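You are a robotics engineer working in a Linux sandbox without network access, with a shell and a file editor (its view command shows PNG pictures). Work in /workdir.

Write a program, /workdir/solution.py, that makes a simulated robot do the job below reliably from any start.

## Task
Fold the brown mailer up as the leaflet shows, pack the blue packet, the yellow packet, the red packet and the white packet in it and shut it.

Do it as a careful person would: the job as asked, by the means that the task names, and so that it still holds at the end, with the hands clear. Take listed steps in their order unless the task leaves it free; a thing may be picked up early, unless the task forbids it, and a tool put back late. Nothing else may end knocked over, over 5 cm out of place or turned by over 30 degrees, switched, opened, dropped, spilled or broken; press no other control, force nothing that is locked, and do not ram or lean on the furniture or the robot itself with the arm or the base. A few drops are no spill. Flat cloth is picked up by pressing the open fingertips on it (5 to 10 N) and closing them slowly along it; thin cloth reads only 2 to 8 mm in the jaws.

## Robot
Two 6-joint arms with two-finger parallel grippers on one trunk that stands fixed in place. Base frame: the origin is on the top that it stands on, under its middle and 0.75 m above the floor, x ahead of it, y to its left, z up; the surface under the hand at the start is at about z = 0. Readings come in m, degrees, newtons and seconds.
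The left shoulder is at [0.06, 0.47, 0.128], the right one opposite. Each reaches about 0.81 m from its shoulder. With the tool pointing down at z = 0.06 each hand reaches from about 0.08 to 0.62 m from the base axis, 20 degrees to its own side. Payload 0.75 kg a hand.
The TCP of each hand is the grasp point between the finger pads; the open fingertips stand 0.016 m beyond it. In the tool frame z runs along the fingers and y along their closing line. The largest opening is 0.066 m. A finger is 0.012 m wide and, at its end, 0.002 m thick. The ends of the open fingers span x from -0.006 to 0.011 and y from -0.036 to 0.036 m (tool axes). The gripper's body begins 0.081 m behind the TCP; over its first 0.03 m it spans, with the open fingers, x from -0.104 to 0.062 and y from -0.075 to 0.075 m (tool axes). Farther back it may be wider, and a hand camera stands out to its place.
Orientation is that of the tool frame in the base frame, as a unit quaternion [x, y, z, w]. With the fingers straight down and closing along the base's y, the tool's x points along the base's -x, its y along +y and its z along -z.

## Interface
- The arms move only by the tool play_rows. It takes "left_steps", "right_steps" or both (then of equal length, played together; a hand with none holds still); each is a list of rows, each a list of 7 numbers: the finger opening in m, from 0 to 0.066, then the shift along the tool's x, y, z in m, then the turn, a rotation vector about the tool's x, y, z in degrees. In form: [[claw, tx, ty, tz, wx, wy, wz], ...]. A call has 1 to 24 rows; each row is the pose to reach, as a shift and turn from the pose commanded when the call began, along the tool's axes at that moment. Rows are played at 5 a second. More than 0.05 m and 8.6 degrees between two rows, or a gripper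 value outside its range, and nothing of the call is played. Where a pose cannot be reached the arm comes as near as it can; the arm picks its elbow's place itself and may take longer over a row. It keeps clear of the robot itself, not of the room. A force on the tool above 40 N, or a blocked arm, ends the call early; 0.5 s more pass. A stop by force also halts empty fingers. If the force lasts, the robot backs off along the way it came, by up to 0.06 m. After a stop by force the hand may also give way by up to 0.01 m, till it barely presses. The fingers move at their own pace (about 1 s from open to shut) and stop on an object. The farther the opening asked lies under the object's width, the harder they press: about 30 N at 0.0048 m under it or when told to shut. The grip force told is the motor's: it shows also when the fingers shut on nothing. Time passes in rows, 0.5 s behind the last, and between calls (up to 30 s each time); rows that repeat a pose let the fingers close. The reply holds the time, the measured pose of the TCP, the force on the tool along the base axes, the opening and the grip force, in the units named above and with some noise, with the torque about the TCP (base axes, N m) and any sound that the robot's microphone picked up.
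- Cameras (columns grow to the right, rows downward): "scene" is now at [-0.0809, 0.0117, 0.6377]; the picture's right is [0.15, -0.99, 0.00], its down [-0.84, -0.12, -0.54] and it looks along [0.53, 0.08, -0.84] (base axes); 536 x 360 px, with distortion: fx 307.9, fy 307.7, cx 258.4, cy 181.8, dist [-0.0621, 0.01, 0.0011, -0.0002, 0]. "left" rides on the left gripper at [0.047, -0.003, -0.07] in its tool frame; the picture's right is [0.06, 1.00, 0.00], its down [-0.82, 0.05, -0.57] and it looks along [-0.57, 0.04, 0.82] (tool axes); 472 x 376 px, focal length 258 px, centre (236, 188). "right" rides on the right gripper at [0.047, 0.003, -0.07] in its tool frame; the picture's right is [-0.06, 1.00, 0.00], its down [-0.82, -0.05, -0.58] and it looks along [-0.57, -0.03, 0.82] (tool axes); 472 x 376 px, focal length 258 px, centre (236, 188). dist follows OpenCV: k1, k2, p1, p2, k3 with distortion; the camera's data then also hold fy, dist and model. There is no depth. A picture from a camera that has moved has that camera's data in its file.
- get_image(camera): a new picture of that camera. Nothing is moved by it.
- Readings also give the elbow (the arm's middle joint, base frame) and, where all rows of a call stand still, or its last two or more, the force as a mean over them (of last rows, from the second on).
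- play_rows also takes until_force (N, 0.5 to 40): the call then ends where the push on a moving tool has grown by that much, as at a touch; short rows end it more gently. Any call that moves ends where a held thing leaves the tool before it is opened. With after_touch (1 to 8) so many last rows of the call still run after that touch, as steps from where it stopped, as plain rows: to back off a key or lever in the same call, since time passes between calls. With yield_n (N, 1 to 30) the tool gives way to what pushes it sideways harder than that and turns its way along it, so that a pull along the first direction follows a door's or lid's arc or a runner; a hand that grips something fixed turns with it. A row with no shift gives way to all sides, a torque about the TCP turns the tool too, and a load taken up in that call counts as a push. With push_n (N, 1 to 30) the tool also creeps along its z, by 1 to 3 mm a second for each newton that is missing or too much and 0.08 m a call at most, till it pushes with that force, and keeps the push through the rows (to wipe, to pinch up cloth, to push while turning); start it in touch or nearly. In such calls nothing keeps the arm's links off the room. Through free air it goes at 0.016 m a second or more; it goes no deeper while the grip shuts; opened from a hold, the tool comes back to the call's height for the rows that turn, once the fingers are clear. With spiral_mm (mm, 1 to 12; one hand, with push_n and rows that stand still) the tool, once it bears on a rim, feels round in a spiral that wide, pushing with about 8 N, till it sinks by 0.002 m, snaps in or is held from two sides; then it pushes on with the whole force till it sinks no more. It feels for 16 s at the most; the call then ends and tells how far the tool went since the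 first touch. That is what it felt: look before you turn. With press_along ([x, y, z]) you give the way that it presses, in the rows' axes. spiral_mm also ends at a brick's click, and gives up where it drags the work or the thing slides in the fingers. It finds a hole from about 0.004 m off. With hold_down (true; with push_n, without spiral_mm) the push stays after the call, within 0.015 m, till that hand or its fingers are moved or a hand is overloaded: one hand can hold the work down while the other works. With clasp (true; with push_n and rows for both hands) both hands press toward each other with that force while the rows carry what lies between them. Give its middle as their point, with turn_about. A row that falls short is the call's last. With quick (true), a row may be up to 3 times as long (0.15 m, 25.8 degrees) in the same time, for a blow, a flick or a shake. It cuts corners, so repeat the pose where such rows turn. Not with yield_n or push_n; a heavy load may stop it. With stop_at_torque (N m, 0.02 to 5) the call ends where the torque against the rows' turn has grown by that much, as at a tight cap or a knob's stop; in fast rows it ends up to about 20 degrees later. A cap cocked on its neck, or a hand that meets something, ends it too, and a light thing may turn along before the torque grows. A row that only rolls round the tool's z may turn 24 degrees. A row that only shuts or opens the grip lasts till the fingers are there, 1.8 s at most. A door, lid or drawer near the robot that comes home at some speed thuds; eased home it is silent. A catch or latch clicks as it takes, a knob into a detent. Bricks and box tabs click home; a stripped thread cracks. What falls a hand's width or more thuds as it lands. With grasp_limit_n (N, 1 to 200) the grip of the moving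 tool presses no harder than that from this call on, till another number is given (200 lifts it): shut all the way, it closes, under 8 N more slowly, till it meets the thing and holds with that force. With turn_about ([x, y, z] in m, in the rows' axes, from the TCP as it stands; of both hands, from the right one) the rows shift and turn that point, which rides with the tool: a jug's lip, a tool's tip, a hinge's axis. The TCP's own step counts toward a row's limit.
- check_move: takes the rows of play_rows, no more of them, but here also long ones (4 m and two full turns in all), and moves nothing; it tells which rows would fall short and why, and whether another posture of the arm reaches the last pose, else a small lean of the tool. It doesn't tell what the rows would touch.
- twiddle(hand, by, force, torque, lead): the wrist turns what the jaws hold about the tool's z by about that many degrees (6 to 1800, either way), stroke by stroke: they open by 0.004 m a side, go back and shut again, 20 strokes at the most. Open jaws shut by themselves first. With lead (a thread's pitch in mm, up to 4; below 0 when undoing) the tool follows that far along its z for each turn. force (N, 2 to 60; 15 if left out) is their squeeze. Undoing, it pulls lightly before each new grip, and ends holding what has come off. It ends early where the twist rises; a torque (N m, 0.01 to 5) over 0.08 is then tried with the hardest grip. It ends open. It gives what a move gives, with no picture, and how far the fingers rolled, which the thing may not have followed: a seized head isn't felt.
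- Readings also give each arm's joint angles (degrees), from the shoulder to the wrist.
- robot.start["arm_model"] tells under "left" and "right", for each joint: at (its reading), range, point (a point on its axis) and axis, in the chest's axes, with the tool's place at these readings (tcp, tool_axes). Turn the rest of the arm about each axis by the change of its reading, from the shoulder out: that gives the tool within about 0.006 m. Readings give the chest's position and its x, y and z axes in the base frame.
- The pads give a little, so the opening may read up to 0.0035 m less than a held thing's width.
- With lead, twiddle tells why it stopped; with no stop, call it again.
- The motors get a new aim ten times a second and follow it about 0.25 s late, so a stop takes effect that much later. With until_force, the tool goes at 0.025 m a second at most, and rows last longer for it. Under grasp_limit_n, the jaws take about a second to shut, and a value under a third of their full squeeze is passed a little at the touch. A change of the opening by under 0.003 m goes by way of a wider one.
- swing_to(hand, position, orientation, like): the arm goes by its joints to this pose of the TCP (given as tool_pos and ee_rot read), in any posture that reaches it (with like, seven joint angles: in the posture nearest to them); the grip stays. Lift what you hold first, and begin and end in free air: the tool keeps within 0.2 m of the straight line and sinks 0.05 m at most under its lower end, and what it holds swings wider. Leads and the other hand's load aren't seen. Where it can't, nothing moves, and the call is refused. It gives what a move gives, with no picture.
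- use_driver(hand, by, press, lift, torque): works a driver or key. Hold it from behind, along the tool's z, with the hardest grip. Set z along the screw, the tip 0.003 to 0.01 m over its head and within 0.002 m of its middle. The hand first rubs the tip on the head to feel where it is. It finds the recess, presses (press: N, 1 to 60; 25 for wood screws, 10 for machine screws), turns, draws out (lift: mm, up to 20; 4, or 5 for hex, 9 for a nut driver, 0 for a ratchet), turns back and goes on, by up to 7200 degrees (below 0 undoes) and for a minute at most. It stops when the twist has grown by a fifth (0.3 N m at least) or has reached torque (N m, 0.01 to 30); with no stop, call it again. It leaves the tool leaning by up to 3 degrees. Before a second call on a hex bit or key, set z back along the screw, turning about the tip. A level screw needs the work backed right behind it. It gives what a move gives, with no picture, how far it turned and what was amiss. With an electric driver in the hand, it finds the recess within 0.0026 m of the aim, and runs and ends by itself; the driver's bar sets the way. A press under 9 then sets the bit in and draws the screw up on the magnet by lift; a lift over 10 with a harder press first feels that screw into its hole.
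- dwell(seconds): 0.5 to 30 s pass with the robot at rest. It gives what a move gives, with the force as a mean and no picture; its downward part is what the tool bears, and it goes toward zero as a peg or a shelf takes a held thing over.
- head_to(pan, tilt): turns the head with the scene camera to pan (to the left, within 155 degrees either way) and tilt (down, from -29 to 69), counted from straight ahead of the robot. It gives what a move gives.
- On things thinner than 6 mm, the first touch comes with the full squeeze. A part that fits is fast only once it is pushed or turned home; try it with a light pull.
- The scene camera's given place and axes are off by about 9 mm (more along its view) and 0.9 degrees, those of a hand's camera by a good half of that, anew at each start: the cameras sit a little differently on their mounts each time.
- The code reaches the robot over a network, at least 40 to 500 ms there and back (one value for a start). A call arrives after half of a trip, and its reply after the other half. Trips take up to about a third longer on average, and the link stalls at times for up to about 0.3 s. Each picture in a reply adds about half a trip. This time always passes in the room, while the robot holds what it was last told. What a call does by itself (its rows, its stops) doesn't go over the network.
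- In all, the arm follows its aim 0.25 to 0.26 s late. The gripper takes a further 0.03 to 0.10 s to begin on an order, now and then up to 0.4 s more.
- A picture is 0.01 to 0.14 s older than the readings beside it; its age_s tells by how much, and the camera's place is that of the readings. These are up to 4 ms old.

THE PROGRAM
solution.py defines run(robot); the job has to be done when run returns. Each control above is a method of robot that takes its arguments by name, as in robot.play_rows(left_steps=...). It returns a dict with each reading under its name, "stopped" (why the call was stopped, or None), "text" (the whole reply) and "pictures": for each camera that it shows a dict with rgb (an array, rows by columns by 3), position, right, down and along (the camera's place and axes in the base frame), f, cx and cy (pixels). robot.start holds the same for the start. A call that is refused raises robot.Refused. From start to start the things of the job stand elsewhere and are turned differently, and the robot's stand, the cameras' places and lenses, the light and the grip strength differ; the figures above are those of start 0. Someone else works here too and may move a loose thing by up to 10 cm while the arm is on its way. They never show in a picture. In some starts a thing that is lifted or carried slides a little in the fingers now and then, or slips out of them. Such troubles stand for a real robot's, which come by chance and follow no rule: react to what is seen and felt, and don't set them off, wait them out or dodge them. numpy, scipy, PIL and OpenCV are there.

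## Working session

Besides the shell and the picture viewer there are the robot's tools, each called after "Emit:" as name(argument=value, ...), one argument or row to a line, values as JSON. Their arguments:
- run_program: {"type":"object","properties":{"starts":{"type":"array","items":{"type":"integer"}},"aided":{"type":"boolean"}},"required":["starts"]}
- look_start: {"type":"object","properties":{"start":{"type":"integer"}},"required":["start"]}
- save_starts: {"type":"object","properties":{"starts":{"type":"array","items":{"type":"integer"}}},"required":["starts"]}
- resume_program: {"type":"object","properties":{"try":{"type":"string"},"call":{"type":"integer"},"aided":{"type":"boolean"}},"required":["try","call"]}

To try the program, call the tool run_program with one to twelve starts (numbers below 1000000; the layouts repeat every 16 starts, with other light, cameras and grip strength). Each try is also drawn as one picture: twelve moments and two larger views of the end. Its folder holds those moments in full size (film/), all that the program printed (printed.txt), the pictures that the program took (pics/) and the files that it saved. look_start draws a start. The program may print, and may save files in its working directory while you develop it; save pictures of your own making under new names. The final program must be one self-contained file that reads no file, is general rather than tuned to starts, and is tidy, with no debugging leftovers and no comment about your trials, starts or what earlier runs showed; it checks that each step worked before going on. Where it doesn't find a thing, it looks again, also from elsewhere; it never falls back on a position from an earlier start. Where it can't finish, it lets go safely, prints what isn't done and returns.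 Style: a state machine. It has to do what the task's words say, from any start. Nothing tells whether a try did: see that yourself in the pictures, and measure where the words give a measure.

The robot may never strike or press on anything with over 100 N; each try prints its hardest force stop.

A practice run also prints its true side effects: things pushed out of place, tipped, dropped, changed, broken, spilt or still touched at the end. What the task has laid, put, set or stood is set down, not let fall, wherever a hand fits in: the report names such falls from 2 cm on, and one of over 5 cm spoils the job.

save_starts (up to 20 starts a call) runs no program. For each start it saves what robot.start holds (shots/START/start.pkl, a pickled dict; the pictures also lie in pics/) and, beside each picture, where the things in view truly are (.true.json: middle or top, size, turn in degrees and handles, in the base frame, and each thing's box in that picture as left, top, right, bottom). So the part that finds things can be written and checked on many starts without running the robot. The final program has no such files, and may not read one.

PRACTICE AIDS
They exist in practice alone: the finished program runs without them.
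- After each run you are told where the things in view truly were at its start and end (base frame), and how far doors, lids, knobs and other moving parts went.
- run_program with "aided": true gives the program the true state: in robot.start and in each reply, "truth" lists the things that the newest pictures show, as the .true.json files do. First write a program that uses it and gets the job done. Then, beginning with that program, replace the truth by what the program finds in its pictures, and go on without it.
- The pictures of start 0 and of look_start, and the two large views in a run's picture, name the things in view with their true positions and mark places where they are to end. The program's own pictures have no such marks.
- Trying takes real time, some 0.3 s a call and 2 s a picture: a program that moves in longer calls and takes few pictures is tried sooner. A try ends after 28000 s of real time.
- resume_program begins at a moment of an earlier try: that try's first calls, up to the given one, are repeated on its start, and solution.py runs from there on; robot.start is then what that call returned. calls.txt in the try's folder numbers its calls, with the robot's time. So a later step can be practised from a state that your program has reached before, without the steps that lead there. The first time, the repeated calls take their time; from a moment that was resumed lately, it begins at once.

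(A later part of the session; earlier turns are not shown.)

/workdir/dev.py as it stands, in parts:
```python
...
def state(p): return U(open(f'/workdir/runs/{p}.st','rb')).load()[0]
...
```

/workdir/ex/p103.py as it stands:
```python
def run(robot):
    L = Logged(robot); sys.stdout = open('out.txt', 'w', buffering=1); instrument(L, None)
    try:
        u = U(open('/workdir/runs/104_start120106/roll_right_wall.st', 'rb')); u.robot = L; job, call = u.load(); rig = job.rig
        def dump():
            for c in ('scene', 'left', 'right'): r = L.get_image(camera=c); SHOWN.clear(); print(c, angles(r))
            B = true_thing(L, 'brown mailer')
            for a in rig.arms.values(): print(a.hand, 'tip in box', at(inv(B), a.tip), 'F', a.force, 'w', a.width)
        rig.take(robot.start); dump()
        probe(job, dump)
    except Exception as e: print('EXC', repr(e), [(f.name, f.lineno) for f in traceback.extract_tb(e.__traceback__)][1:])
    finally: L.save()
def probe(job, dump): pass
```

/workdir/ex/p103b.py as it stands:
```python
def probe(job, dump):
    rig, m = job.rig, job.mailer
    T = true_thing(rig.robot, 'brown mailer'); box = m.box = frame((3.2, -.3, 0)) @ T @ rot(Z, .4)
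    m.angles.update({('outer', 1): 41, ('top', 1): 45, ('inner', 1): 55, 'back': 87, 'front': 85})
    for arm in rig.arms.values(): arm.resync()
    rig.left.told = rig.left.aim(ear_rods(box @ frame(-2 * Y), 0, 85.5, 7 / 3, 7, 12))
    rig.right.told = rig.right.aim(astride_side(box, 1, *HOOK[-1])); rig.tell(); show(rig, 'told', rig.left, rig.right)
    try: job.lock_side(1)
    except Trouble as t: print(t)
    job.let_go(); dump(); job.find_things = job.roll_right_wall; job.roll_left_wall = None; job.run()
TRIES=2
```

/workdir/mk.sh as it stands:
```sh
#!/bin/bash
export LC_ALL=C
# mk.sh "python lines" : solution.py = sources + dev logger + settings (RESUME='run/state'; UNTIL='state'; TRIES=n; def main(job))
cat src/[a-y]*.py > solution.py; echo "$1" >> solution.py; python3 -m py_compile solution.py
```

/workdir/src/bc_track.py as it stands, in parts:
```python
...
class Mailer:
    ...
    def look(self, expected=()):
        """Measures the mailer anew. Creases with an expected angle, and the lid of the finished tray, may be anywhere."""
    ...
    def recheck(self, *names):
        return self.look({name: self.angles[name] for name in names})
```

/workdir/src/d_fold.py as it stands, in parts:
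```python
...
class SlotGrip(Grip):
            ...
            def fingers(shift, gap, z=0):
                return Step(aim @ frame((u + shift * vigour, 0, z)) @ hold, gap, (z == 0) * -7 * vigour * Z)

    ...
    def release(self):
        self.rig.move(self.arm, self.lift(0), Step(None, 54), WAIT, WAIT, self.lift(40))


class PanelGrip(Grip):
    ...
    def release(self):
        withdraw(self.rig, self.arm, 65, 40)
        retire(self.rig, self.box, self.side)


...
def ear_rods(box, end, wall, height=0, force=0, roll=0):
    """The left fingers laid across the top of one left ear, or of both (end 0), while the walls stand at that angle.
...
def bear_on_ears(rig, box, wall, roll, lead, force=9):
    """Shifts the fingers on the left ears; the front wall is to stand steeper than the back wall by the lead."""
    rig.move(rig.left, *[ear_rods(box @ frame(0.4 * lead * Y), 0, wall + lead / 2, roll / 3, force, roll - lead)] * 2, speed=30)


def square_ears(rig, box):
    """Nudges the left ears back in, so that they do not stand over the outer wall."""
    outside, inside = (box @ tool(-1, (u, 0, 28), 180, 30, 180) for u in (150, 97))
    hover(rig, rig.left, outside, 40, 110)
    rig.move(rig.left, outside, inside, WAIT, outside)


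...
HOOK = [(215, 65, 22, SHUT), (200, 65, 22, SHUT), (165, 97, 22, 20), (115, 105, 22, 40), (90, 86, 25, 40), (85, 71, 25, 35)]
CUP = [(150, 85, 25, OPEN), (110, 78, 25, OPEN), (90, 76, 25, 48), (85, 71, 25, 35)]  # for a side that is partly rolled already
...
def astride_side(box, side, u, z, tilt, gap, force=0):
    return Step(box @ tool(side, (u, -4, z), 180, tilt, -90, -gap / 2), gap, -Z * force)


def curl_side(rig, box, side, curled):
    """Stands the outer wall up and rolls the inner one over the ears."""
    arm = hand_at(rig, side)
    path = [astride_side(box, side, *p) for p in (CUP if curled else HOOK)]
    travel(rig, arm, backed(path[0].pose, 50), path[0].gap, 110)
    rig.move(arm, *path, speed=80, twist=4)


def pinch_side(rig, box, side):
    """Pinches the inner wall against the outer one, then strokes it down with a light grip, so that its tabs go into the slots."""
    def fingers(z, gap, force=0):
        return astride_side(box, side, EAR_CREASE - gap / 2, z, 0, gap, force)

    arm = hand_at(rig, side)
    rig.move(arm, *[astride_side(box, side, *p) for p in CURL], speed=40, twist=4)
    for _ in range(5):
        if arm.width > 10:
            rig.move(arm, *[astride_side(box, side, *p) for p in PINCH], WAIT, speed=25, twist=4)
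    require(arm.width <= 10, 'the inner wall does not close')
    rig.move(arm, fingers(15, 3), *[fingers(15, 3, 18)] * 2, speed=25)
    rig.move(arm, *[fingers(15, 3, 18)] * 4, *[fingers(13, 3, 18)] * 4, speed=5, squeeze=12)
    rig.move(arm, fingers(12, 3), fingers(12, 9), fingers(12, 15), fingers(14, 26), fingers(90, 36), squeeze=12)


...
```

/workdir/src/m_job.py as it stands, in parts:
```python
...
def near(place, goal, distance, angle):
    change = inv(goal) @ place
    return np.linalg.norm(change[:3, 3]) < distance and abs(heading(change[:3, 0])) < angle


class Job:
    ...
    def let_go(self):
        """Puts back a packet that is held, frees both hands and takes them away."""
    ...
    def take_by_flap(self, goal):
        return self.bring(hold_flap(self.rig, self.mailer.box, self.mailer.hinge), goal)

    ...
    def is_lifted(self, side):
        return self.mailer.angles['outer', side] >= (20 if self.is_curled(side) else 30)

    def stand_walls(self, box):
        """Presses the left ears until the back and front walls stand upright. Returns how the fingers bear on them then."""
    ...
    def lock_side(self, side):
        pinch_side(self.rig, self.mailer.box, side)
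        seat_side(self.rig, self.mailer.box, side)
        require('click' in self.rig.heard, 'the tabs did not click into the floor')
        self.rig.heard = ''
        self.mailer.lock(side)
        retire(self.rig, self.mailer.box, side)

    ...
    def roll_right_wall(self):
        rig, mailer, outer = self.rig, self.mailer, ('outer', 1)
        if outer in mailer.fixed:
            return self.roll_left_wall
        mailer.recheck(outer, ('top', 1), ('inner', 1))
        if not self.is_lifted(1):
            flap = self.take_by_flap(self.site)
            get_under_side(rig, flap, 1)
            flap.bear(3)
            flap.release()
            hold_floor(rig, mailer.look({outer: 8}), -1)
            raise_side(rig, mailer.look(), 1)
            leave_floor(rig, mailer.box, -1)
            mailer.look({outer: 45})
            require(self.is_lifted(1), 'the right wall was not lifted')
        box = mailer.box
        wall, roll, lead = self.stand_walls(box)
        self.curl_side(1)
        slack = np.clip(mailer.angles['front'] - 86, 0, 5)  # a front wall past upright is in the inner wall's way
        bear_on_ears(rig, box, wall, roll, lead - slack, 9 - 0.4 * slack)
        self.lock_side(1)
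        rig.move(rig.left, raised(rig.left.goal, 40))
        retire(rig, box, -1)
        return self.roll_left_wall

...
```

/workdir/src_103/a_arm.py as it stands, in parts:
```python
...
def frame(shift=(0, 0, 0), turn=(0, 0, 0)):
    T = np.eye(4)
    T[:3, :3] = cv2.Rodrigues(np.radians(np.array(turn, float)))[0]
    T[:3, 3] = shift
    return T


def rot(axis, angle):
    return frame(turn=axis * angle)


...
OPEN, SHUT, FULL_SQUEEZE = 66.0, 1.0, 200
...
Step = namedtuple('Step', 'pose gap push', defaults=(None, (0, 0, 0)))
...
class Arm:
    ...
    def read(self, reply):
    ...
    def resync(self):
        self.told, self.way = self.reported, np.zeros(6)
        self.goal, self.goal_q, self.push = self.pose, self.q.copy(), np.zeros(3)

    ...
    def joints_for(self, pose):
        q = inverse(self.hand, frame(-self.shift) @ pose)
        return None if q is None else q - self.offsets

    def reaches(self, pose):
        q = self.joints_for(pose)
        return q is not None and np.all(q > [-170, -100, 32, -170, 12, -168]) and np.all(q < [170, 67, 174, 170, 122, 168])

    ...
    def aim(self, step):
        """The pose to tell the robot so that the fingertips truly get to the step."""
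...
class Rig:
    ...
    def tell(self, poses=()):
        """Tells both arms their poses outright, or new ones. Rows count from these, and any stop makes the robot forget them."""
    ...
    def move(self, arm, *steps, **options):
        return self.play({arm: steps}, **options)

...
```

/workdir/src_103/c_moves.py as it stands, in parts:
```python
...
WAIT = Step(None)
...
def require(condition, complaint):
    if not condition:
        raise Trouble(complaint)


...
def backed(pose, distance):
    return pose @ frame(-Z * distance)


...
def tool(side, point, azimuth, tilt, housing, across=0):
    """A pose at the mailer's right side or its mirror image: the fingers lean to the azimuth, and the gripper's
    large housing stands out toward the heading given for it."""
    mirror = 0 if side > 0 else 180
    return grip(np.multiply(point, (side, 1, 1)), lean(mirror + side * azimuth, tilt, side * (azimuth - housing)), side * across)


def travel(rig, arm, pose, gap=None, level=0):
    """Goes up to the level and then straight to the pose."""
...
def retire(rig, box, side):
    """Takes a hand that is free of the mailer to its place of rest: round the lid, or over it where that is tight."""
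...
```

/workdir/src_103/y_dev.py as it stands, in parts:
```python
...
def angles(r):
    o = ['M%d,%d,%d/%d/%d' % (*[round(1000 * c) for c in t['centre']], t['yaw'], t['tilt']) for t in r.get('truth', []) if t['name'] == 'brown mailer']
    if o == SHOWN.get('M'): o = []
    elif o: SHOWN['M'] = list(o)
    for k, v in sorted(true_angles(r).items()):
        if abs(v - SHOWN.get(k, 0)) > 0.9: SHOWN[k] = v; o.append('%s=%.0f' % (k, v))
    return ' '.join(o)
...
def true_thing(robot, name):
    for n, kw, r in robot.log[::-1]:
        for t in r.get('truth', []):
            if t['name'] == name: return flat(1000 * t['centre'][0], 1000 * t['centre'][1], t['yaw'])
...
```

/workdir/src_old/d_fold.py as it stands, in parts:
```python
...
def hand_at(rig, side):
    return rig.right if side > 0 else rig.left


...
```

Emit:
resume_program(
  try="103_start120106",
  call=339,
  aided=true,
)

```text
start 120106: the program ran to its end; ended at 802 s after 37 calls; force stops 0; side effects: none; picture: runs/106_start120106/film.png
truly, at the start (base frame, m): brown mailer middle [0.07, 0.288, 0.002], turned -78.0 degrees; blue packet middle [0.463, 0.284, 0.008], turned 138.0 degrees; brown mailer inside top [0.074, 0.289, 0.003], turned -78.0 degrees; yellow packet middle [0.101, -0.052, 0.008], turned -168.0 degrees; red packet middle [0.348, -0.103, 0.008], turned 82.0 degrees; white packet middle [0.489, 0.156, 0.008], turned 58.0 degrees; leaflet middle [0.494, -0.56, 0.133], turned -90.0 degrees; large grey hook middle [0.301, -0.376, 0.005], turned -10.0 degrees; brown mailer tuck flap middle [0.351, 0.348, 0.002], turned to -0.0 degrees (shut 90.0, open 0.0); brown mailer left lid wing middle [0.236, 0.447, 0.002], turned to 0.0 degrees (shut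 90.0, open 0.0); teal dryer arm middle [0.475, 0.548, 0.008], turned -173.0 degrees; brown mailer lid middle [0.26, 0.329, 0.002], turned to 0.0 degrees (shut 90.0, open 0.0); white neck cover middle [0.275, -0.26, 0.007], turned -78.0 degrees; brown mailer left back ear middle [0.136, 0.44, 0.002], turned to 0.0 degrees (shut 90.0, open 0.0); black grip pad middle [0.195, -0.305, 0.004], turned -105.0 degrees; white hanger frame middle [0.157, -0.56, 0.01], turned -90.0 degrees
truly, at the end (base frame, m): brown mailer middle [0.269, 0.079, 0.002], turned -126.0 degrees; blue packet middle [0.441, 0.47, 0.008], turned -180.0 degrees; brown mailer inside top [0.272, 0.077, 0.003], turned -126.0 degrees; yellow packet middle [0.487, 0.402, 0.008], turned -154.0 degrees; red packet middle [0.539, 0.502, 0.008], turned 73.0 degrees; white packet middle [0.35, 0.466, 0.008], turned -1.0 degrees; brown mailer right lid wing middle [0.285, -0.082, 0.124], turned to 0.0 degrees (shut 90.0, open 0.0); white neck cover middle [0.275, -0.26, 0.007], turned -78.0 degrees; wide steel spring middle [0.2, -0.235, 0.01], turned -70.0 degrees; black grip pad middle [0.195, -0.305, 0.004], turned -105.0 degrees; large grey hook middle [0.301, -0.376, 0.005], turned -10.0 degrees; white hanger lever middle [0.094, -0.216, 0.004], turned -85.0 degrees; brown mailer right wall top middle [0.181, -0.041, 0.054], turned to 32.1 degrees (shut 90.0, open 0.0); brown mailer tuck flap middle [0.381, -0.003, 0.21], turned to -0.6 degrees (shut 90.0, open 0.0); brown mailer right inner wall middle [0.198, -0.018, 0.07], turned to 72.9 degrees (shut 90.0, open 0.0); blue hanger jaw middle [0.074, -0.293, 0.012], turned -96.0 degrees
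truly, parts that move: brown mailer tuck flap turns from 90 (shut) to 0 (open) degrees: -0 at the start, -0.6 to -0 on the way, -0.6 at the end; brown mailer left lid wing turns from 90 (shut) to 0 (open) degrees: 0 at the start, 0 to 0.7 on the way, 0.6 at the end; brown mailer lid turns from 90 (shut) to 0 (open) degrees: 0 at the start, 0 to 0 on the way, 0 at the end; brown mailer left back ear turns from 90 (shut) to 0 (open) degrees: 0 at the start, 0 to 86.7 on the way, 82.9 at the end; brown mailer right wall top turns from 90 (shut) to 0 (open) degrees: 59.1 at the start, 32.1 to 68.3 on the way, 32.1 at the end; brown mailer right inner wall turns from 90 (shut) to 0 (open) degrees: 12.5 at the start, 11.8 to 123.7 on the way, 72.9 at the end; brown mailer left front ear turns from 90 (shut) to 0 (open) degrees: 78.3 at the start, 59.7 to 78.3 on the way, 67.4 at the end; brown mailer right outer wall turns from 90 (shut) to 0 (open) degrees: 90.3 at the start, 51.4 to 90.4 on the way, 51.4 at the end
```

```bash
cd /workdir; d=runs/$(ls runs | tail -1); echo $d; grep -vE '(travel|hover|retire)[^=]*$' $d/out.txt | cut -c1-150
```

```text
runs/106_start120106
scene M243,90,2/-90/0 bw=88 fw=78 lbe=84 lfe=78 rbe=90 rfe=96 riw=12 row=90 rwt=59
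left M243,90,2/-90/0 bw=88 fw=78 lbe=84 lfe=78 rbe=90 rfe=96 riw=12 row=90 rwt=59
right M243,90,2/-90/0 bw=88 fw=78 lbe=84 lfe=78 rbe=90 rfe=96 riw=12 row=90 rwt=59
left tip in box [-87.3  -2.5  60.5] F [ 5.9 -3.3 -5.2] w 35.6
right tip in box [98.7 -2.2 69.7] F [-2.4 -6.8  3.8] w 35.1
5 told l e-4,1,-4 F1,-0,-5 w35.4 r e1,1,3 F-3,-3,6 w35.4 bw=87 rfe=94 row=88 rwt=68
6  .pinch_side r e2,3,6 F-3,-6,9 w31.5 M244,90,2/-90/0 bw=86 fw=81 rfe=89 riw=110 row=89 rwt=46
7  .pinch_side r e1,0,1 F-0,-0,-7 w9.6 M244,92,3/-90/1 bw=85 fw=83 lbe=86 riw=122 row=90 rwt=56
8  .pinch_side r e2,1,-0 F0,3,24 w8.1 M244,93,2/-90/0 bw=86 riw=120 rwt=59
9  .pinch_side r e2,1,1 F0,1,23 w8.5 riw=118 rwt=62
10  .pinch_side r e1,-1,1 F1,2,-7 w36.1 M246,76,20/-89/9 bw=83 fw=81 lbe=79 low=8 rbe=88 rfe=88 riw=82 row=82 rwt=38
11  .travel<hover r e-28,9,-1 F-4,2,5 w27.2 M235,88,12/-117/5 bw=78 lbe=83 lfe=62 low=4 rbe=90 rfe=90 riw=117 row=90 rwt=41
14  .hover<seat_side r e-29,9,1 F-5,3,5 w27.0 M236,88,11/-118/4 bw=79 lfe=60 riw=124 rwt=40
15  .seat_side r e-24,8,-4 F-3,6,-5 w27.0 M249,79,13/-122/6 bw=84 fw=82 lfe=67 low=5 riw=122 rwt=47
16  .travel<hover r e-23,6,1 F-7,-11,3 w27.0 M251,80,13/-122/5 bw=83
19  .hover<seat_side r e-23,6,-1 F-4,1,4 w27.0 M252,82,10/-123/4 bw=84 low=4 rwt=48
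20  .seat_side r e-14,7,-3 F-1,6,-3 w25.7 M264,76,14/-127/6 lfe=68 low=6 riw=122
the tabs did not click into the floor
21  .withdraw<let_go r e0,2,-3 F-1,-2,-6 w45.8 M270,78,2/-126/0 bw=72 fw=76 low=0 rbe=84 rfe=87 riw=73 rwt=32
22  .retire r e3,0,-0 F6,12,3 w45.8 row=51
24  .withdraw<let_go l e1,-2,-1 F7,-2,-5 w55.6 M269,79,2/-126/0
scene M269,79,2/-126/0 bw=72 rbe=84 riw=73 rwt=32
left M269,79,2/-126/0 riw=73 rwt=32
right M269,79,2/-126/0 riw=73 rwt=32
left tip in box [-297.7 -185.6  200.9] F [-5.3  1.4 -4.5] w 55.599999999999994
right tip in box [269.4 186.6 199.9] F [5.9 7.7 1.8] w 45.8
31 STATE roll_right_wall call 31 M269,79,2/-126/0 riw=73 rwt=32
32 LOOK recheck q0 246,89,-89 err -22.8,10.7,36.4 fw=85(76) bw=87(72) row=41(51) rwt=45(32) riw=55(73) lfe=88(67)
roll right wall: the mailer cannot be made out
34 STATE roll_right_wall2 call 34 M269,79,2/-126/0 riw=73 rwt=32
35 LOOK recheck q0 246,89,-89 err -22.8,10.7,36.4 fw=85(76) bw=87(72) row=41(51) rwt=45(32) riw=55(73) lfe=88(67)
roll right wall: the mailer cannot be made out
Not done: "roll right wall" and the steps after it. Packed: nothing.
```

```bash
cd /workdir; python3 - <<'E'
p='src/d_fold.py'; s=open(p).read()
s=s.replace("fingers(14, 26), fingers(90, 36), squeeze=12)","fingers(14, 26), fingers(20, OPEN), WAIT,\n             fingers(100, OPEN), squeeze=12)")
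open(p,'w').write(s)
p='src/m_job.py'; s=open(p).read()
s=s.replace('''            require(self.is_lifted(1), 'the right wall was not lifted')
''','''            require(self.is_lifted(1), 'the right wall was not lifted')
        if not near(mailer.box, self.site, 35, 8):
            self.take_by_flap(self.site).release()
            mailer.look()
''')
open(p,'w').write(s)
E
./mk.sh "$(cat ex/p103.py ex/p103b.py)"
```

```text
(no output)
```

Emit:
resume_program(
  try="103_start120106",
  call=339,
  aided=true,
)

```text
start 120106: the program ran to its end; ended at 944 s after 101 calls; force stops 0; side effects: none; picture: runs/107_start120106/film.png
truly, at the start (base frame, m): brown mailer middle [0.07, 0.288, 0.002], turned -78.0 degrees; blue packet middle [0.463, 0.284, 0.008], turned 138.0 degrees; brown mailer inside top [0.074, 0.289, 0.003], turned -78.0 degrees; yellow packet middle [0.101, -0.052, 0.008], turned -168.0 degrees; red packet middle [0.348, -0.103, 0.008], turned 82.0 degrees; white packet middle [0.489, 0.156, 0.008], turned 58.0 degrees; leaflet middle [0.494, -0.56, 0.133], turned -90.0 degrees; large grey hook middle [0.301, -0.376, 0.005], turned -10.0 degrees; brown mailer tuck flap middle [0.351, 0.348, 0.002], turned to -0.0 degrees (shut 90.0, open 0.0); brown mailer left lid wing middle [0.236, 0.447, 0.002], turned to 0.0 degrees (shut 90.0, open 0.0); teal dryer arm middle [0.475, 0.548, 0.008], turned -173.0 degrees; brown mailer lid middle [0.26, 0.329, 0.002], turned to 0.0 degrees (shut 90.0, open 0.0); white neck cover middle [0.275, -0.26, 0.007], turned -78.0 degrees; brown mailer left back ear middle [0.136, 0.44, 0.002], turned to 0.0 degrees (shut 90.0, open 0.0); black grip pad middle [0.195, -0.305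, 0.004], turned -105.0 degrees; white hanger frame middle [0.157, -0.56, 0.01], turned -90.0 degrees
truly, at the end (base frame, m): brown mailer middle [0.251, 0.056, 0.002], turned -92.0 degrees; blue packet middle [0.441, 0.47, 0.008], turned -180.0 degrees; brown mailer inside top [0.255, 0.056, 0.003], turned -92.0 degrees; yellow packet middle [0.487, 0.402, 0.008], turned -154.0 degrees; red packet middle [0.539, 0.502, 0.008], turned 73.0 degrees; white packet middle [0.35, 0.466, 0.008], turned -1.0 degrees; white neck cover middle [0.275, -0.26, 0.007], turned -78.0 degrees; wide steel spring middle [0.2, -0.235, 0.01], turned -70.0 degrees; brown mailer right lid wing middle [0.352, -0.068, 0.125], turned to 0.0 degrees (shut 90.0, open 0.0); brown mailer right wall top middle [0.245, -0.096, 0.05], turned to 32.9 degrees (shut 90.0, open 0.0); black grip pad middle [0.195, -0.305, 0.004], turned -105.0 degrees; brown mailer right inner wall middle [0.246, -0.07, 0.069], turned to 71.0 degrees (shut 90.0, open 0.0); large grey hook middle [0.301, -0.376, 0.005], turned -10.0 degrees; brown mailer right outer wall middle [0.246, -0.074, 0.024], turned to 46.1 degrees (shut 90.0, open 0.0); white hanger lever middle [0.094, -0.216, 0.004], turned -85.0 degrees; brown mailer right front ear middle [0.2, -0.049, 0.039], turned to 85.5 degrees (shut 90.0, open 0.0)
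truly, parts that move: brown mailer tuck flap turns from 90 (shut) to 0 (open) degrees: -0 at the start, -0.6 to -0 on the way, -0.6 at the end; brown mailer left lid wing turns from 90 (shut) to 0 (open) degrees: 0 at the start, 0 to 0.7 on the way, 0.6 at the end; brown mailer lid turns from 90 (shut) to 0 (open) degrees: 0 at the start, -0.7 to 0 on the way, -0.3 at the end; brown mailer left back ear turns from 90 (shut) to 0 (open) degrees: 0 at the start, 0 to 86.6 on the way, 67 at the end; brown mailer right wall top turns from 90 (shut) to 0 (open) degrees: 59.1 at the start, 31.2 to 68.5 on the way, 32.9 at the end; brown mailer right inner wall turns from 90 (shut) to 0 (open) degrees: 12.5 at the start, 11.9 to 121.6 on the way, 71 at the end; brown mailer left front ear turns from 90 (shut) to 0 (open) degrees: 78.3 at the start, 60.5 to 82.5 on the way, 67.5 at the end; brown mailer right outer wall turns from 90 (shut) to 0 (open) degrees: 90.3 at the start, 40.1 to 90.4 on the way, 46.1 at the end
```

```bash
cd /workdir; d=runs/$(ls runs | tail -1); echo $d; grep -vE '(travel|hover|retire)[^=]*$' $d/out.txt | cut -c1-130 | tail -n +10
```

```text
runs/107_start120106
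9  .pinch_side r e2,-1,-6 F0,1,17 w8.6 riw=118 rwt=62
10  .pinch_side r e2,-1,1 F1,3,-5 w66.0 M244,79,2/-90/0 bw=85 fw=77 lbe=77 rbe=84 rfe=87 riw=68 row=51 rwt=34
11  .travel<hover r e1,-1,-1 F0,-5,3 w23.7 riw=75 row=52 rwt=36
13  .seat_side r e1,0,2 F1,3,-7 w23.7 bw=84 riw=71 rwt=31
14  .travel<hover r e1,2,2 F-2,-6,2 w23.7 riw=73 row=51 rwt=35
15  .hover<seat_side r e1,0,1 F2,2,6 w23.7 riw=78 row=48 rwt=37
16  .seat_side r e1,2,1 F0,1,-6 w23.7 riw=68 rwt=32
the tabs did not click into the floor
17  .withdraw<let_go r e-1,2,2 F-4,-7,-6 w43.7 
20  .withdraw<let_go l e1,-2,-0 F8,-3,-4 w55.6 M249,79,2/-92/0 bw=72
scene M249,79,2/-92/0 riw=68 rwt=32
left M249,79,2/-92/0 riw=68 rwt=32
right M249,79,2/-92/0 riw=68 rwt=32
left tip in box [-351.1   31.9  201. ] F [-5.4  1.7 -4.5] w 55.599999999999994
right tip in box [327.5  24.2 199.9] F [4.4 6.8 1.2] w 43.7
27 STATE roll_right_wall call 27 M249,79,2/-92/0 riw=68 rwt=32
28 LOOK recheck q0 251,79,-91 err 2.9,0.2,0.8 rwt=51(32) riw=49(68) lfe=88(78)
29  .travel<hover l e-3,-0,-2 F0,-1,4 w0.0 bw=72 fw=76 lbe=76 lfe=78
31  .press_ears l e-1,-0,-1 F7,-4,-7 w0.0 
32  .press_ears l e1,-2,1 F0,0,-9 w0.0 
33  .press_ears l e-2,2,-2 F0,1,15 w38.1 bw=80 fw=89 lfe=80
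34  .bear_on_ears l e-1,1,-2 F-1,2,19 w33.5 bw=82 fw=92 lbe=78 lfe=81
35 LOOK look_at_walls q0 252,78,-91 err 3.2,-0.4,0.9 rwt=51(32) riw=49(68) lfe=88(81)
37  .bear_on_ears l e-3,1,-4 F4,-2,3 w30.0 bw=88 fw=90 lbe=76 lfe=82
38 LOOK look_at_walls q0 252,78,-91 err 3.2,-0.3,0.9 rwt=52(32) riw=48(68)
41  .curl_side r e1,4,9 F-5,-9,6 w35.0 fw=89 rfe=90 row=89 rwt=34
42  .bear_on_ears l e-4,2,-5 F7,-4,-2 w35.0 bw=89 fw=85 lbe=73
43  .pinch_side r e-0,2,-0 F0,1,4 w31.3 riw=107 rwt=52
44  .pinch_side r e1,-2,-3 F1,2,-10 w8.2 M249,79,6/-91/2 low=2 riw=121 row=90 rwt=58
45  .pinch_side r e2,-2,-8 F4,9,19 w8.2 M250,79,2/-91/0 lfe=79 low=1 riw=118 rwt=61
46  .pinch_side r e2,-2,-6 F2,4,20 w8.5 
47  .pinch_side r e1,-1,1 F1,2,-6 w66.0 M249,69,2/-91/0 bw=88 fw=77 lbe=67 lfe=67 rfe=87 riw=70 row=51 rwt=34
48  .travel<hover r e1,-0,-1 F1,0,5 w24.4 riw=76 row=52 rwt=36
49  .hover<seat_side r e1,1,0 F2,4,7 w24.4 rfe=88 riw=77
50  .seat_side r e-1,1,1 F1,3,-7 w24.4 bw=87 fw=78 riw=72 rwt=31
51  .travel<hover r e1,3,3 F-2,-5,2 w24.4 riw=70 row=50 rwt=34
52  .hover<seat_side r e-0,1,1 F0,1,4 w24.4 row=49
53  .seat_side r e-1,-2,1 F0,4,-6 w24.4 row=40
roll right wall: the tabs did not click into the floor
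54  .withdraw<let_go r e0,-1,1 F1,3,-6 w44.5 
57  .withdraw<let_go l e-3,-0,-1 F4,-2,-5 w55.1 M251,67,2/-92/0 bw=72 fw=68
61 STATE roll_right_wall2 call 61 M251,67,2/-92/0 riw=70 row=40 rwt=34
62 LOOK recheck q0 253,66,-92 err 2.8,-0.6,-0.1 fw=90(68) rwt=44(34) riw=58(70) lfe=88(67) lbe=79(67)
63  .travel<hover l e-0,1,-1 F1,-1,4 w0.0 bw=72 fw=68 lbe=67 lfe=67
65  .press_ears l e-0,2,1 F7,-4,-6 w0.0 
66  .press_ears l e-0,1,-0 F-1,-1,-7 w0.0 
67  .press_ears l e-1,2,-3 F-4,3,16 w38.0 bw=76 fw=80 lbe=68 lfe=69
68  .bear_on_ears l e0,2,-2 F0,2,16 w33.8 bw=77 fw=82
69 LOOK look_at_walls q0 254,66,-92 err 3.2,-0.8,-0.0 rwt=44(34) riw=58(70) lfe=88(69) lbe=79(68)
71  .bear_on_ears l e-0,2,-2 F-6,6,15 w27.6 bw=80 fw=86
72 LOOK look_at_walls q0 254,66,-91 err 3.2,-0.8,0.0 rwt=44(34) riw=59(70) lfe=88(69) lbe=78(69)
74  .bear_on_ears l e-0,1,-2 F-1,3,16 w23.5 bw=82 fw=88
75 LOOK look_at_walls q0 254,66,-92 err 3.1,-0.9,-0.1 rwt=43(34) riw=59(70) lfe=88(69) lbe=77(69)
77  .bear_on_ears l e-2,2,-3 F3,-0,7 w21.1 bw=87 fw=86 lbe=67
78 LOOK look_at_walls q0 254,66,-92 err 3.2,-0.6,-0.0 rwt=43(34) riw=60(70) lfe=88(70) lbe=76(66)
81  .curl_side r e2,3,9 F-5,-8,8 w34.6 rbe=90 rfe=90 row=89
82  .bear_on_ears l e-2,3,-4 F6,-4,-3 w21.8 fw=85 lbe=65
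83  .pinch_side r e1,2,1 F1,2,5 w31.2 riw=108 rwt=51
84  .pinch_side r e1,-2,-2 F1,2,-9 w8.2 M251,67,5/-92/2 lbe=66 low=2 riw=121 row=90 rwt=58
85  .pinch_side r e1,-2,-4 F0,-1,19 w8.2 M251,67,2/-92/0 lbe=65 lfe=68 riw=119 rwt=61
86  .pinch_side r e1,-2,-2 F-1,-0,21 w8.2 
87  .pinch_side r e2,-0,0 F1,2,-6 w65.9 M250,58,2/-92/0 bw=85 fw=83 lbe=61 lfe=61 rbe=84 rfe=87 riw=71 row=51 rwt=34
88  .travel<hover r e1,-0,-1 F-1,-2,3 w24.4 riw=76 row=53 rwt=35
89  .hover<seat_side r e0,0,0 F1,1,5 w24.4 riw=78
90  .seat_side r e0,-0,2 F2,2,-7 w24.4 fw=84 rfe=86 riw=72 row=50 rwt=32
91  .travel<hover r e1,1,0 F-3,-11,0 w24.4 riw=76 row=49 rwt=35
92  .hover<seat_side r e1,-0,-1 F-0,-0,3 w24.4 riw=80 row=46 rwt=36
93  .seat_side r e2,1,2 F1,1,-8 w24.4 rbe=83 riw=71 rwt=33
roll right wall: the tabs did not click into the floor
94  .withdraw<let_go r e1,-1,-1 F2,4,-6 w44.5 
97  .withdraw<let_go l e-2,1,1 F7,-3,-6 w42.3 M251,56,2/-92/0 bw=72 fw=74 lbe=67 lfe=68 low=1
Not done: "roll right wall" and the steps after it. Packed: nothing.
```

```bash
cd /workdir; python3 - <<'E'
p='src/d_fold.py'; s=open(p).read()
s=s.replace("fingers(20, OPEN), WAIT,\n             fingers(100, OPEN), squeeze=12)","fingers(45, OPEN),\n             fingers(100, OPEN), squeeze=12)")
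open(p,'w').write(s)
E
cat > ex/p103c.py <<'E'
def probe(job, dump):
    rig, m = job.rig, job.mailer; R = rig.right
    T = true_thing(rig.robot, 'brown mailer'); box = m.box = frame((3.2, -.3, 0)) @ T @ rot(Z, .4)
    m.angles.update({('outer', 1): 41, ('top', 1): 45, ('inner', 1): 55, 'back': 87, 'front': 85})
    for arm in rig.arms.values(): arm.resync()
    rig.left.told = rig.left.aim(ear_rods(box @ frame(-2 * Y), 0, 85.5, 7 / 3, 7, 12))
    R.told = R.aim(astride_side(box, 1, *HOOK[-1])); rig.tell()
    def go(*P, **k):
        for p in P: rig.move(R, astride_side(box, 1, *p), WAIT, speed=40, twist=4)
    pinch_side(rig, box, 1); job.let_go(); m.recheck(('outer', 1), ('top', 1), ('inner', 1)); box = m.box
    square_ears(rig, box)
    wall, roll, lead = job.stand_walls(box)
    slack = np.clip(m.angles['front'] - 87, 0, 5); bear_on_ears(rig, box, wall, roll, lead - slack, 9 - 0.4 * slack)
    travel(rig, R, astride_side(box, 1, 170, 115, 50, 50).pose, 50, 110)
    go(*EXP)
    job.lock_side(1)
EXP = [(135, 88, 55, 50), (110, 84, 60, 45), (95, 76, 65, 36), (95, 68, 65, 36), (94, 65, 65, 36, 10), (94, 63, 65, 36, 20), (93, 62, 65, 36, 22), (94, 66, 65, 36), (85, 68, 25, 35)]
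E
./mk.sh "$(cat ex/p103.py ex/p103c.py)"; python3 - <<'E'
from dev import *
job=state('104_start120106/roll_right_wall')
for side in (1,-1):
  for p in [(170,115,50,50),(135,88,55,50),(94,63,65,36)]:
    a=hand_at(job.rig,side); T=astride_side(job.mailer.box,side,*p).pose; print(side,p,a.reaches(T),a.joints_for(T))
E
```

```text
1 (170, 115, 50, 50) True [ 48.8  -4.4 135.3  80.8  32.  167.9]
1 (135, 88, 55, 50) True [ 52.1   5.6 134.  106.9  32.3 143. ]
1 (94, 63, 65, 36) True [ 55.3  18.1 130.3 132.2  42.7 119.5]
-1 (170, 115, 50, 50) True [ -13.   -20.8  151.4  -60.1   58.4 -151.7]
-1 (135, 88, 55, 50) True [ -20.7   -9.8  153.9  -78.8   52.2 -135.1]
-1 (94, 63, 65, 36) True [ -28.8    6.4  153.6 -104.5   58.1 -111. ]
```

```bash
cd /workdir && sed -i 's/travel(rig, R, astride_side(box, 1, 170, 115, 50, 50).pose, 50, 110)/travel(rig, R, backed(astride_side(box, 1, *CUP[0]).pose, 50), OPEN, 110)/; s/^EXP = \[(135, 88, 55, 50), (110, 84, 60, 45),/EXP = [(150, 85, 25, OPEN), (110, 82, 40, OPEN),/' ex/p103c.py && ./mk.sh "$(cat ex/p103.py ex/p103c.py)"
```

```text
(no output)
```

Emit:
resume_program(
  try="103_start120106",
  call=339,
  aided=true,
)

```text
start 120106: the program ran to its end; ended at 819 s after 38 calls; force stops 0; side effects: sample box right inner is still touched; sample box left front ear is still touched; sample box left back ear is still touched; picture: runs/108_start120106/film.png
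truly, at the start (base frame, m): brown mailer middle [0.07, 0.288, 0.002], turned -78.0 degrees; blue packet middle [0.463, 0.284, 0.008], turned 138.0 degrees; brown mailer inside top [0.074, 0.289, 0.003], turned -78.0 degrees; yellow packet middle [0.101, -0.052, 0.008], turned -168.0 degrees; red packet middle [0.348, -0.103, 0.008], turned 82.0 degrees; white packet middle [0.489, 0.156, 0.008], turned 58.0 degrees; leaflet middle [0.494, -0.56, 0.133], turned -90.0 degrees; large grey hook middle [0.301, -0.376, 0.005], turned -10.0 degrees; brown mailer tuck flap middle [0.351, 0.348, 0.002], turned to -0.0 degrees (shut 90.0, open 0.0); brown mailer left lid wing middle [0.236, 0.447, 0.002], turned to 0.0 degrees (shut 90.0, open 0.0); teal dryer arm middle [0.475, 0.548, 0.008], turned -173.0 degrees; brown mailer lid middle [0.26, 0.329, 0.002], turned to 0.0 degrees (shut 90.0, open 0.0); white neck cover middle [0.275, -0.26, 0.007], turned -78.0 degrees; brown mailer left back ear middle [0.136, 0.44, 0.002], turned to 0.0 degrees (shut 90.0, open 0.0); black grip pad middle [0.195, -0.305, 0.004], turned -105.0 degrees; white hanger frame middle [0.157, -0.56, 0.01], turned -90.0 degrees
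truly, at the end (base frame, m): brown mailer middle [0.25, 0.076, 0.002], turned -91.0 degrees; blue packet middle [0.441, 0.47, 0.008], turned -180.0 degrees; brown mailer inside top [0.254, 0.076, 0.003], turned -91.0 degrees; yellow packet middle [0.487, 0.402, 0.008], turned -154.0 degrees; red packet middle [0.539, 0.502, 0.008], turned 73.0 degrees; white packet middle [0.35, 0.466, 0.008], turned -1.0 degrees; brown mailer right inner wall middle [0.248, -0.045, 0.069], turned to 72.0 degrees (shut 90.0, open 0.0); brown mailer right wall top middle [0.247, -0.073, 0.053], turned to 34.3 degrees (shut 90.0, open 0.0); brown mailer right outer wall middle [0.247, -0.053, 0.026], turned to 50.0 degrees (shut 90.0, open 0.0); brown mailer left front ear middle [0.213, 0.183, 0.034], turned to 88.0 degrees (shut 90.0, open 0.0); brown mailer left back ear middle [0.291, 0.183, 0.034], turned to 85.4 degrees (shut 90.0, open 0.0); brown mailer right front ear middle [0.209, -0.03, 0.034], turned to 87.5 degrees (shut 90.0, open 0.0); brown mailer right back ear middle [0.287, -0.033, 0.034], turned to 83.5 degrees (shut 90.0, open 0.0); brown mailer left outer wall middle [0.252, 0.216, 0.002], turned to 0.3 degrees (shut 90.0, open 0.0); brown mailer left wall top middle [0.252, 0.251, 0.002], turned to 0.6 degrees (shut 90.0, open 0.0); brown mailer left lid wing middle [0.33, 0.195, 0.131], turned to 0.6 degrees (shut 90.0, open 0.0)
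truly, parts that move: brown mailer tuck flap turns from 90 (shut) to 0 (open) degrees: -0 at the start, -0.6 to -0 on the way, -0.6 at the end; brown mailer left lid wing turns from 90 (shut) to 0 (open) degrees: 0 at the start, 0 to 0.7 on the way, 0.6 at the end; brown mailer lid turns from 90 (shut) to 0 (open) degrees: 0 at the start, -0.6 to 0 on the way, -0.6 at the end; brown mailer left back ear turns from 90 (shut) to 0 (open) degrees: 0 at the start, 0 to 89.8 on the way, 85.4 at the end; brown mailer right wall top turns from 90 (shut) to 0 (open) degrees: 59.1 at the start, 33.7 to 67.6 on the way, 34.3 at the end; brown mailer right inner wall turns from 90 (shut) to 0 (open) degrees: 12.5 at the start, 11.7 to 121.7 on the way, 72 at the end; brown mailer left front ear turns from 90 (shut) to 0 (open) degrees: 78.3 at the start, 78.3 to 90.7 on the way, 88 at the end; brown mailer right outer wall turns from 90 (shut) to 0 (open) degrees: 90.3 at the start, 50 to 90.4 on the way, 50 at the end
```

```bash
cd /workdir; d=runs/$(ls runs | tail -1); echo $d; grep -vE '(travel|hover|retire)[^=]*$' $d/out.txt | cut -c1-130 | tail -n +10
```

```text
runs/108_start120106
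10  .pinch_side r e2,0,-0 F2,3,-7 w66.0 M244,77,2/-89/0 bw=85 fw=77 lbe=74 rbe=84 rfe=87 riw=69 row=51 rwt=34
11  .withdraw<let_go r e3,-2,1 F-6,-15,-6 w66.0 bw=84
14  .withdraw<let_go l e-2,-1,-1 F7,-3,-5 w55.6 M250,77,2/-91/0 bw=72 fw=72
19 LOOK recheck q0 252,77,-90 err 2.9,0.3,0.0 fw=85(72) rwt=54(34) riw=49(69) lfe=88(79) lbe=82(74)
22  .square_ears l e-1,1,0 F5,-5,-6 w39.8 M250,76,2/-91/0 lbe=87 lfe=87
26  .press_ears l e1,1,-1 F6,-3,-6 w0.0 fw=77
27  .press_ears l e-1,-1,0 F0,-0,-8 w0.0 
28  .press_ears l e-3,-0,-1 F1,0,15 w37.7 bw=83 fw=88 lbe=90 lfe=91
29  .bear_on_ears l e-2,0,-1 F0,-1,15 w33.5 bw=85 fw=90
30 LOOK look_at_walls q0 253,75,-90 err 3.0,-0.8,0.5 rwt=52(34) riw=49(69)
32  .bear_on_ears l e-2,2,-1 F7,-4,-1 w38.1 fw=86 lbe=86 lfe=89
34  .go r e-1,-2,-4 F-2,-3,3 w66.0 
35  .go r e0,0,-2 F0,1,5 w66.0 lbe=86 lfe=88
TEXT 36 ['right hand out of reach, approached as far as the arm can: row 2 (row 2: joint 6 at its end (1 is at the shoulder); shor
38  .go r e0,-1,-1 F-0,-1,-2 w57.1 riw=72 row=50
EXC Trouble('a pose was out of reach') [('probe', 2097), ('go', 2091), ('move', 291), ('play2', 2027), ('play', 316)]
```

```bash
cd /workdir && python3 - <<'E'
from dev import *
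job=state('104_start120106/roll_right_wall')
for side in (1,-1):
 for az,h in ((180,-90),(180,90),(172,-98),(165,-105)):
  o=[]
  for u,z,t,g in [(170,110,60,60),(125,86,60,50),(94,63,65,36)]+[(150,85,25,66),(85,71,25,35)]*(h==-90):
    a=hand_at(job.rig,side); T=job.mailer.box@tool(side,(u,-4,z),az,t,h,g/2*np.sign(h)); o.append(np.int32(a.joints_for(T)[3:]))
  print(side,az,h,*o)
E
```

```text
1 180 -90 [109  40 136] [119  37 130] [132  42 119] [  23   39 -132] [  18   41 -122]
1 180 90 [108  40 -42] [117  37 -48] [130  42 -59]
1 172 -98 [126  33 129] [137  31 120] [150  39 110]
1 165 -105 [146  27 117] [158  28 108] [167  37 101]
-1 180 -90 [ -72   64 -131] [ -87   55 -125] [-104   58 -111] [-26  46 164] [-24  39 150]
-1 180 90 [-72  64  48] [-87  55  54] [-103   58   68]
-1 172 -98 [ -79   58 -133] [ -99   49 -123] [-119   55 -106]
-1 165 -105 [ -86   52 -135] [-112   43 -120] [-135   53 -101]
```

```bash
cd /workdir && python3 - <<'E'
s=open('ex/p103c.py').read()
s=s.replace("rig.move(R, astride_side(box, 1, *p), WAIT,","rig.move(R, F(*p), WAIT,")
s=s.replace("    def go(*P","    def F(u, z, tilt, gap, force=0): return Step(box @ tool(1, (u, -4, z), 180, tilt, 90, gap / 2), gap, -Z * force)\n    def go(*P")
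s=s.replace("travel(rig, R, backed(astride_side(box, 1, *CUP[0]).pose, 50), OPEN, 110)","travel(rig, R, F(170, 120, 55, OPEN).pose, OPEN, 110)")
s=s.replace("    job.lock_side(1)","    retire(rig, box, 1); curl_side(rig, box, 1, True); job.lock_side(1)")
s=s[:s.index('EXP = ')]+"EXP = [(135, 88, 55, 60), (108, 82, 60, 48), (95, 76, 65, 36), (95, 68, 65, 36), (94, 65, 65, 36, 10), (94, 63, 65, 36, 20), (93, 62, 65, 36, 22), (94, 70, 65, 36), (135, 95, 55, 60), (170, 120, 55, OPEN)]\n"
open('ex/p103c.py','w').write(s)
E
./mk.sh "$(cat ex/p103.py ex/p103c.py)"
```

```text
(no output)
```

Emit:
resume_program(
  try="103_start120106",
  call=339,
  aided=true,
)

```text
start 120106: the program ran to its end; ended at 843 s after 50 calls; force stops 1, the hardest at 49 N; side effects: sample box right side is still touched; sample box right inner is still touched; sample box left front ear is still touched; sample box left back ear is still touched; picture: runs/109_start120106/film.png
truly, at the start (base frame, m): brown mailer middle [0.07, 0.288, 0.002], turned -78.0 degrees; blue packet middle [0.463, 0.284, 0.008], turned 138.0 degrees; brown mailer inside top [0.074, 0.289, 0.003], turned -78.0 degrees; yellow packet middle [0.101, -0.052, 0.008], turned -168.0 degrees; red packet middle [0.348, -0.103, 0.008], turned 82.0 degrees; white packet middle [0.489, 0.156, 0.008], turned 58.0 degrees; leaflet middle [0.494, -0.56, 0.133], turned -90.0 degrees; large grey hook middle [0.301, -0.376, 0.005], turned -10.0 degrees; brown mailer tuck flap middle [0.351, 0.348, 0.002], turned to -0.0 degrees (shut 90.0, open 0.0); brown mailer left lid wing middle [0.236, 0.447, 0.002], turned to 0.0 degrees (shut 90.0, open 0.0); teal dryer arm middle [0.475, 0.548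, 0.008], turned -173.0 degrees; brown mailer lid middle [0.26, 0.329, 0.002], turned to 0.0 degrees (shut 90.0, open 0.0); white neck cover middle [0.275, -0.26, 0.007], turned -78.0 degrees; brown mailer left back ear middle [0.136, 0.44, 0.002], turned to 0.0 degrees (shut 90.0, open 0.0); black grip pad middle [0.195, -0.305, 0.004], turned -105.0 degrees; white hanger frame middle [0.157, -0.56, 0.01], turned -90.0 degrees
truly, at the end (base frame, m): brown mailer middle [0.25, 0.08, 0.005], turned -90.0 degrees; blue packet middle [0.441, 0.47, 0.008], turned -180.0 degrees; brown mailer inside top [0.254, 0.08, 0.007], turned -90.0 degrees; yellow packet middle [0.487, 0.402, 0.008], turned -154.0 degrees; red packet middle [0.539, 0.502, 0.008], turned 73.0 degrees; white packet middle [0.35, 0.466, 0.008], turned -1.0 degrees; brown mailer right wall top middle [0.249, -0.029, 0.075], turned to 45.3 degrees (shut 90.0, open 0.0); brown mailer right inner wall middle [0.249, -0.005, 0.056], turned to 91.0 degrees (shut 90.0, open 0.0); brown mailer right outer wall middle [0.249, -0.03, 0.041], turned to 85.2 degrees (shut 90.0, open 0.0); brown mailer right front ear middle [0.21, -0.024, 0.041], turned to 89.0 degrees (shut 90.0, open 0.0); brown mailer left front ear middle [0.212, 0.184, 0.034], turned to 94.0 degrees (shut 90.0, open 0.0); brown mailer left back ear middle [0.29, 0.185, 0.034], turned to 90.2 degrees (shut 90.0, open 0.0); brown mailer right back ear middle [0.288, -0.025, 0.042], turned to 88.9 degrees (shut 90.0, open 0.0); brown mailer left outer wall middle [0.251, 0.219, 0.002], turned to 2.1 degrees (shut 90.0, open 0.0); brown mailer left wall top middle [0.251, 0.254, 0.002], turned to 0.6 degrees (shut 90.0, open 0.0); brown mailer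 left lid wing middle [0.328, 0.204, 0.13], turned to 0.6 degrees (shut 90.0, open 0.0)
truly, parts that move: brown mailer tuck flap turns from 90 (shut) to 0 (open) degrees: -0 at the start, -0.6 to -0 on the way, -0.6 at the end; brown mailer left lid wing turns from 90 (shut) to 0 (open) degrees: 0 at the start, 0 to 0.7 on the way, 0.6 at the end; brown mailer lid turns from 90 (shut) to 0 (open) degrees: 0 at the start, -0.5 to 0 on the way, -0.4 at the end; brown mailer left back ear turns from 90 (shut) to 0 (open) degrees: 0 at the start, 0 to 90.2 on the way, 90.2 at the end; brown mailer right wall top turns from 90 (shut) to 0 (open) degrees: 59.1 at the start, 33.7 to 68.5 on the way, 45.3 at the end; brown mailer right inner wall turns from 90 (shut) to 0 (open) degrees: 12.5 at the start, 11.9 to 121.6 on the way, 91 at the end; brown mailer left front ear turns from 90 (shut) to 0 (open) degrees: 78.3 at the start, 78.3 to 94 on the way, 94 at the end; brown mailer right outer wall turns from 90 (shut) to 0 (open) degrees: 90.3 at the start, 50.4 to 90.4 on the way, 85.2 at the end
```

```bash
cd /workdir; d=runs/$(ls runs | tail -1); echo $d; grep -vE '(travel|hover|retire)[^=]*$' $d/out.txt | cut -c1-130 | tail -n +20
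```

```text
runs/109_start120106
32  .bear_on_ears l e-2,2,-1 F6,-4,-1 w38.1 fw=86 lbe=86
33  .travel<probe r e-1,-2,-1 F1,0,4 w66.0 lfe=88 row=50
34  .go r e1,-1,-2 F-6,-6,3 w60.1 rbe=84
35  .go r e-0,-3,-2 F-5,-8,4 w48.5 rbe=86 row=62
36  .go r e1,-2,-3 F-5,-10,5 w36.3 M249,77,2/-91/0 rbe=90 rfe=90 row=90
37  .go r e1,-2,0 F-2,-7,9 w36.1 lfe=89 rwt=36
38  .go r e2,-2,-0 F-6,-13,10 w37.1 M250,79,2/-91/0 lbe=87 lfe=90 rbe=91 rfe=92 riw=76 rwt=44
39  .go r e2,-1,0 F-3,-10,7 w38.6 M250,79,2/-90/0 rbe=90 rfe=90 rwt=53
40  .go r e2,-2,1 F-9,-16,12 w38.5 riw=77
41  .go r e3,-1,0 F7,6,-10 w36.7 M250,79,4/-90/1 lbe=89 lfe=92 low=1 riw=75 row=89 rwt=40
42  .go r e0,-1,-2 F5,6,-7 w60.1 M250,79,2/-90/0 lbe=88 lfe=91 rbe=84 rfe=88 riw=68 row=51 rwt=34
43  .go r e-1,-1,-1 F6,8,-6 w65.1 
47  .curl_side r e-0,3,9 F-5,-8,7 w34.8 rbe=89 rfe=89 row=86
STOP 48 stopped in row 11 (right hand): the force on the tool passed its limit at 49 N (the readings are from after the stop); the
50  .pinch_side r e0,0,1 F-3,-4,-2 w31.5 M250,80,5/-90/2 lbe=90 lfe=94 low=2 riw=91 rwt=45
EXC Trouble('stopped in row 11 (right hand): the force on the tool passed its limit at 49 N (the readings are from after the stop)
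```

```bash
cd /workdir && python3 - <<'E'
s=open('ex/p103c.py').read()
s=s[:s.index('EXP = ')]+"EXP = [(135, 88, 55, 60), (108, 82, 60, 48), (96, 76, 65, 36), (96, 67, 65, 36), (94, 63, 65, 42, 15), (93, 61, 65, 46, 25), (93, 60, 65, 46, 32), (93, 60, 65, 46, 38), (93, 60, 65, 46, 44), (94, 68, 65, 50), (135, 95, 55, 60), (170, 120, 55, OPEN)]\n"
s=s.replace("for p in P: rig.move(","for p in P:\n            if len(p) < 5 or np.linalg.norm(R.force) < 29: rig.move(")
open('ex/p103c.py','w').write(s)
E
./mk.sh "$(cat ex/p103.py ex/p103c.py)"
```

```text
(no output)
```

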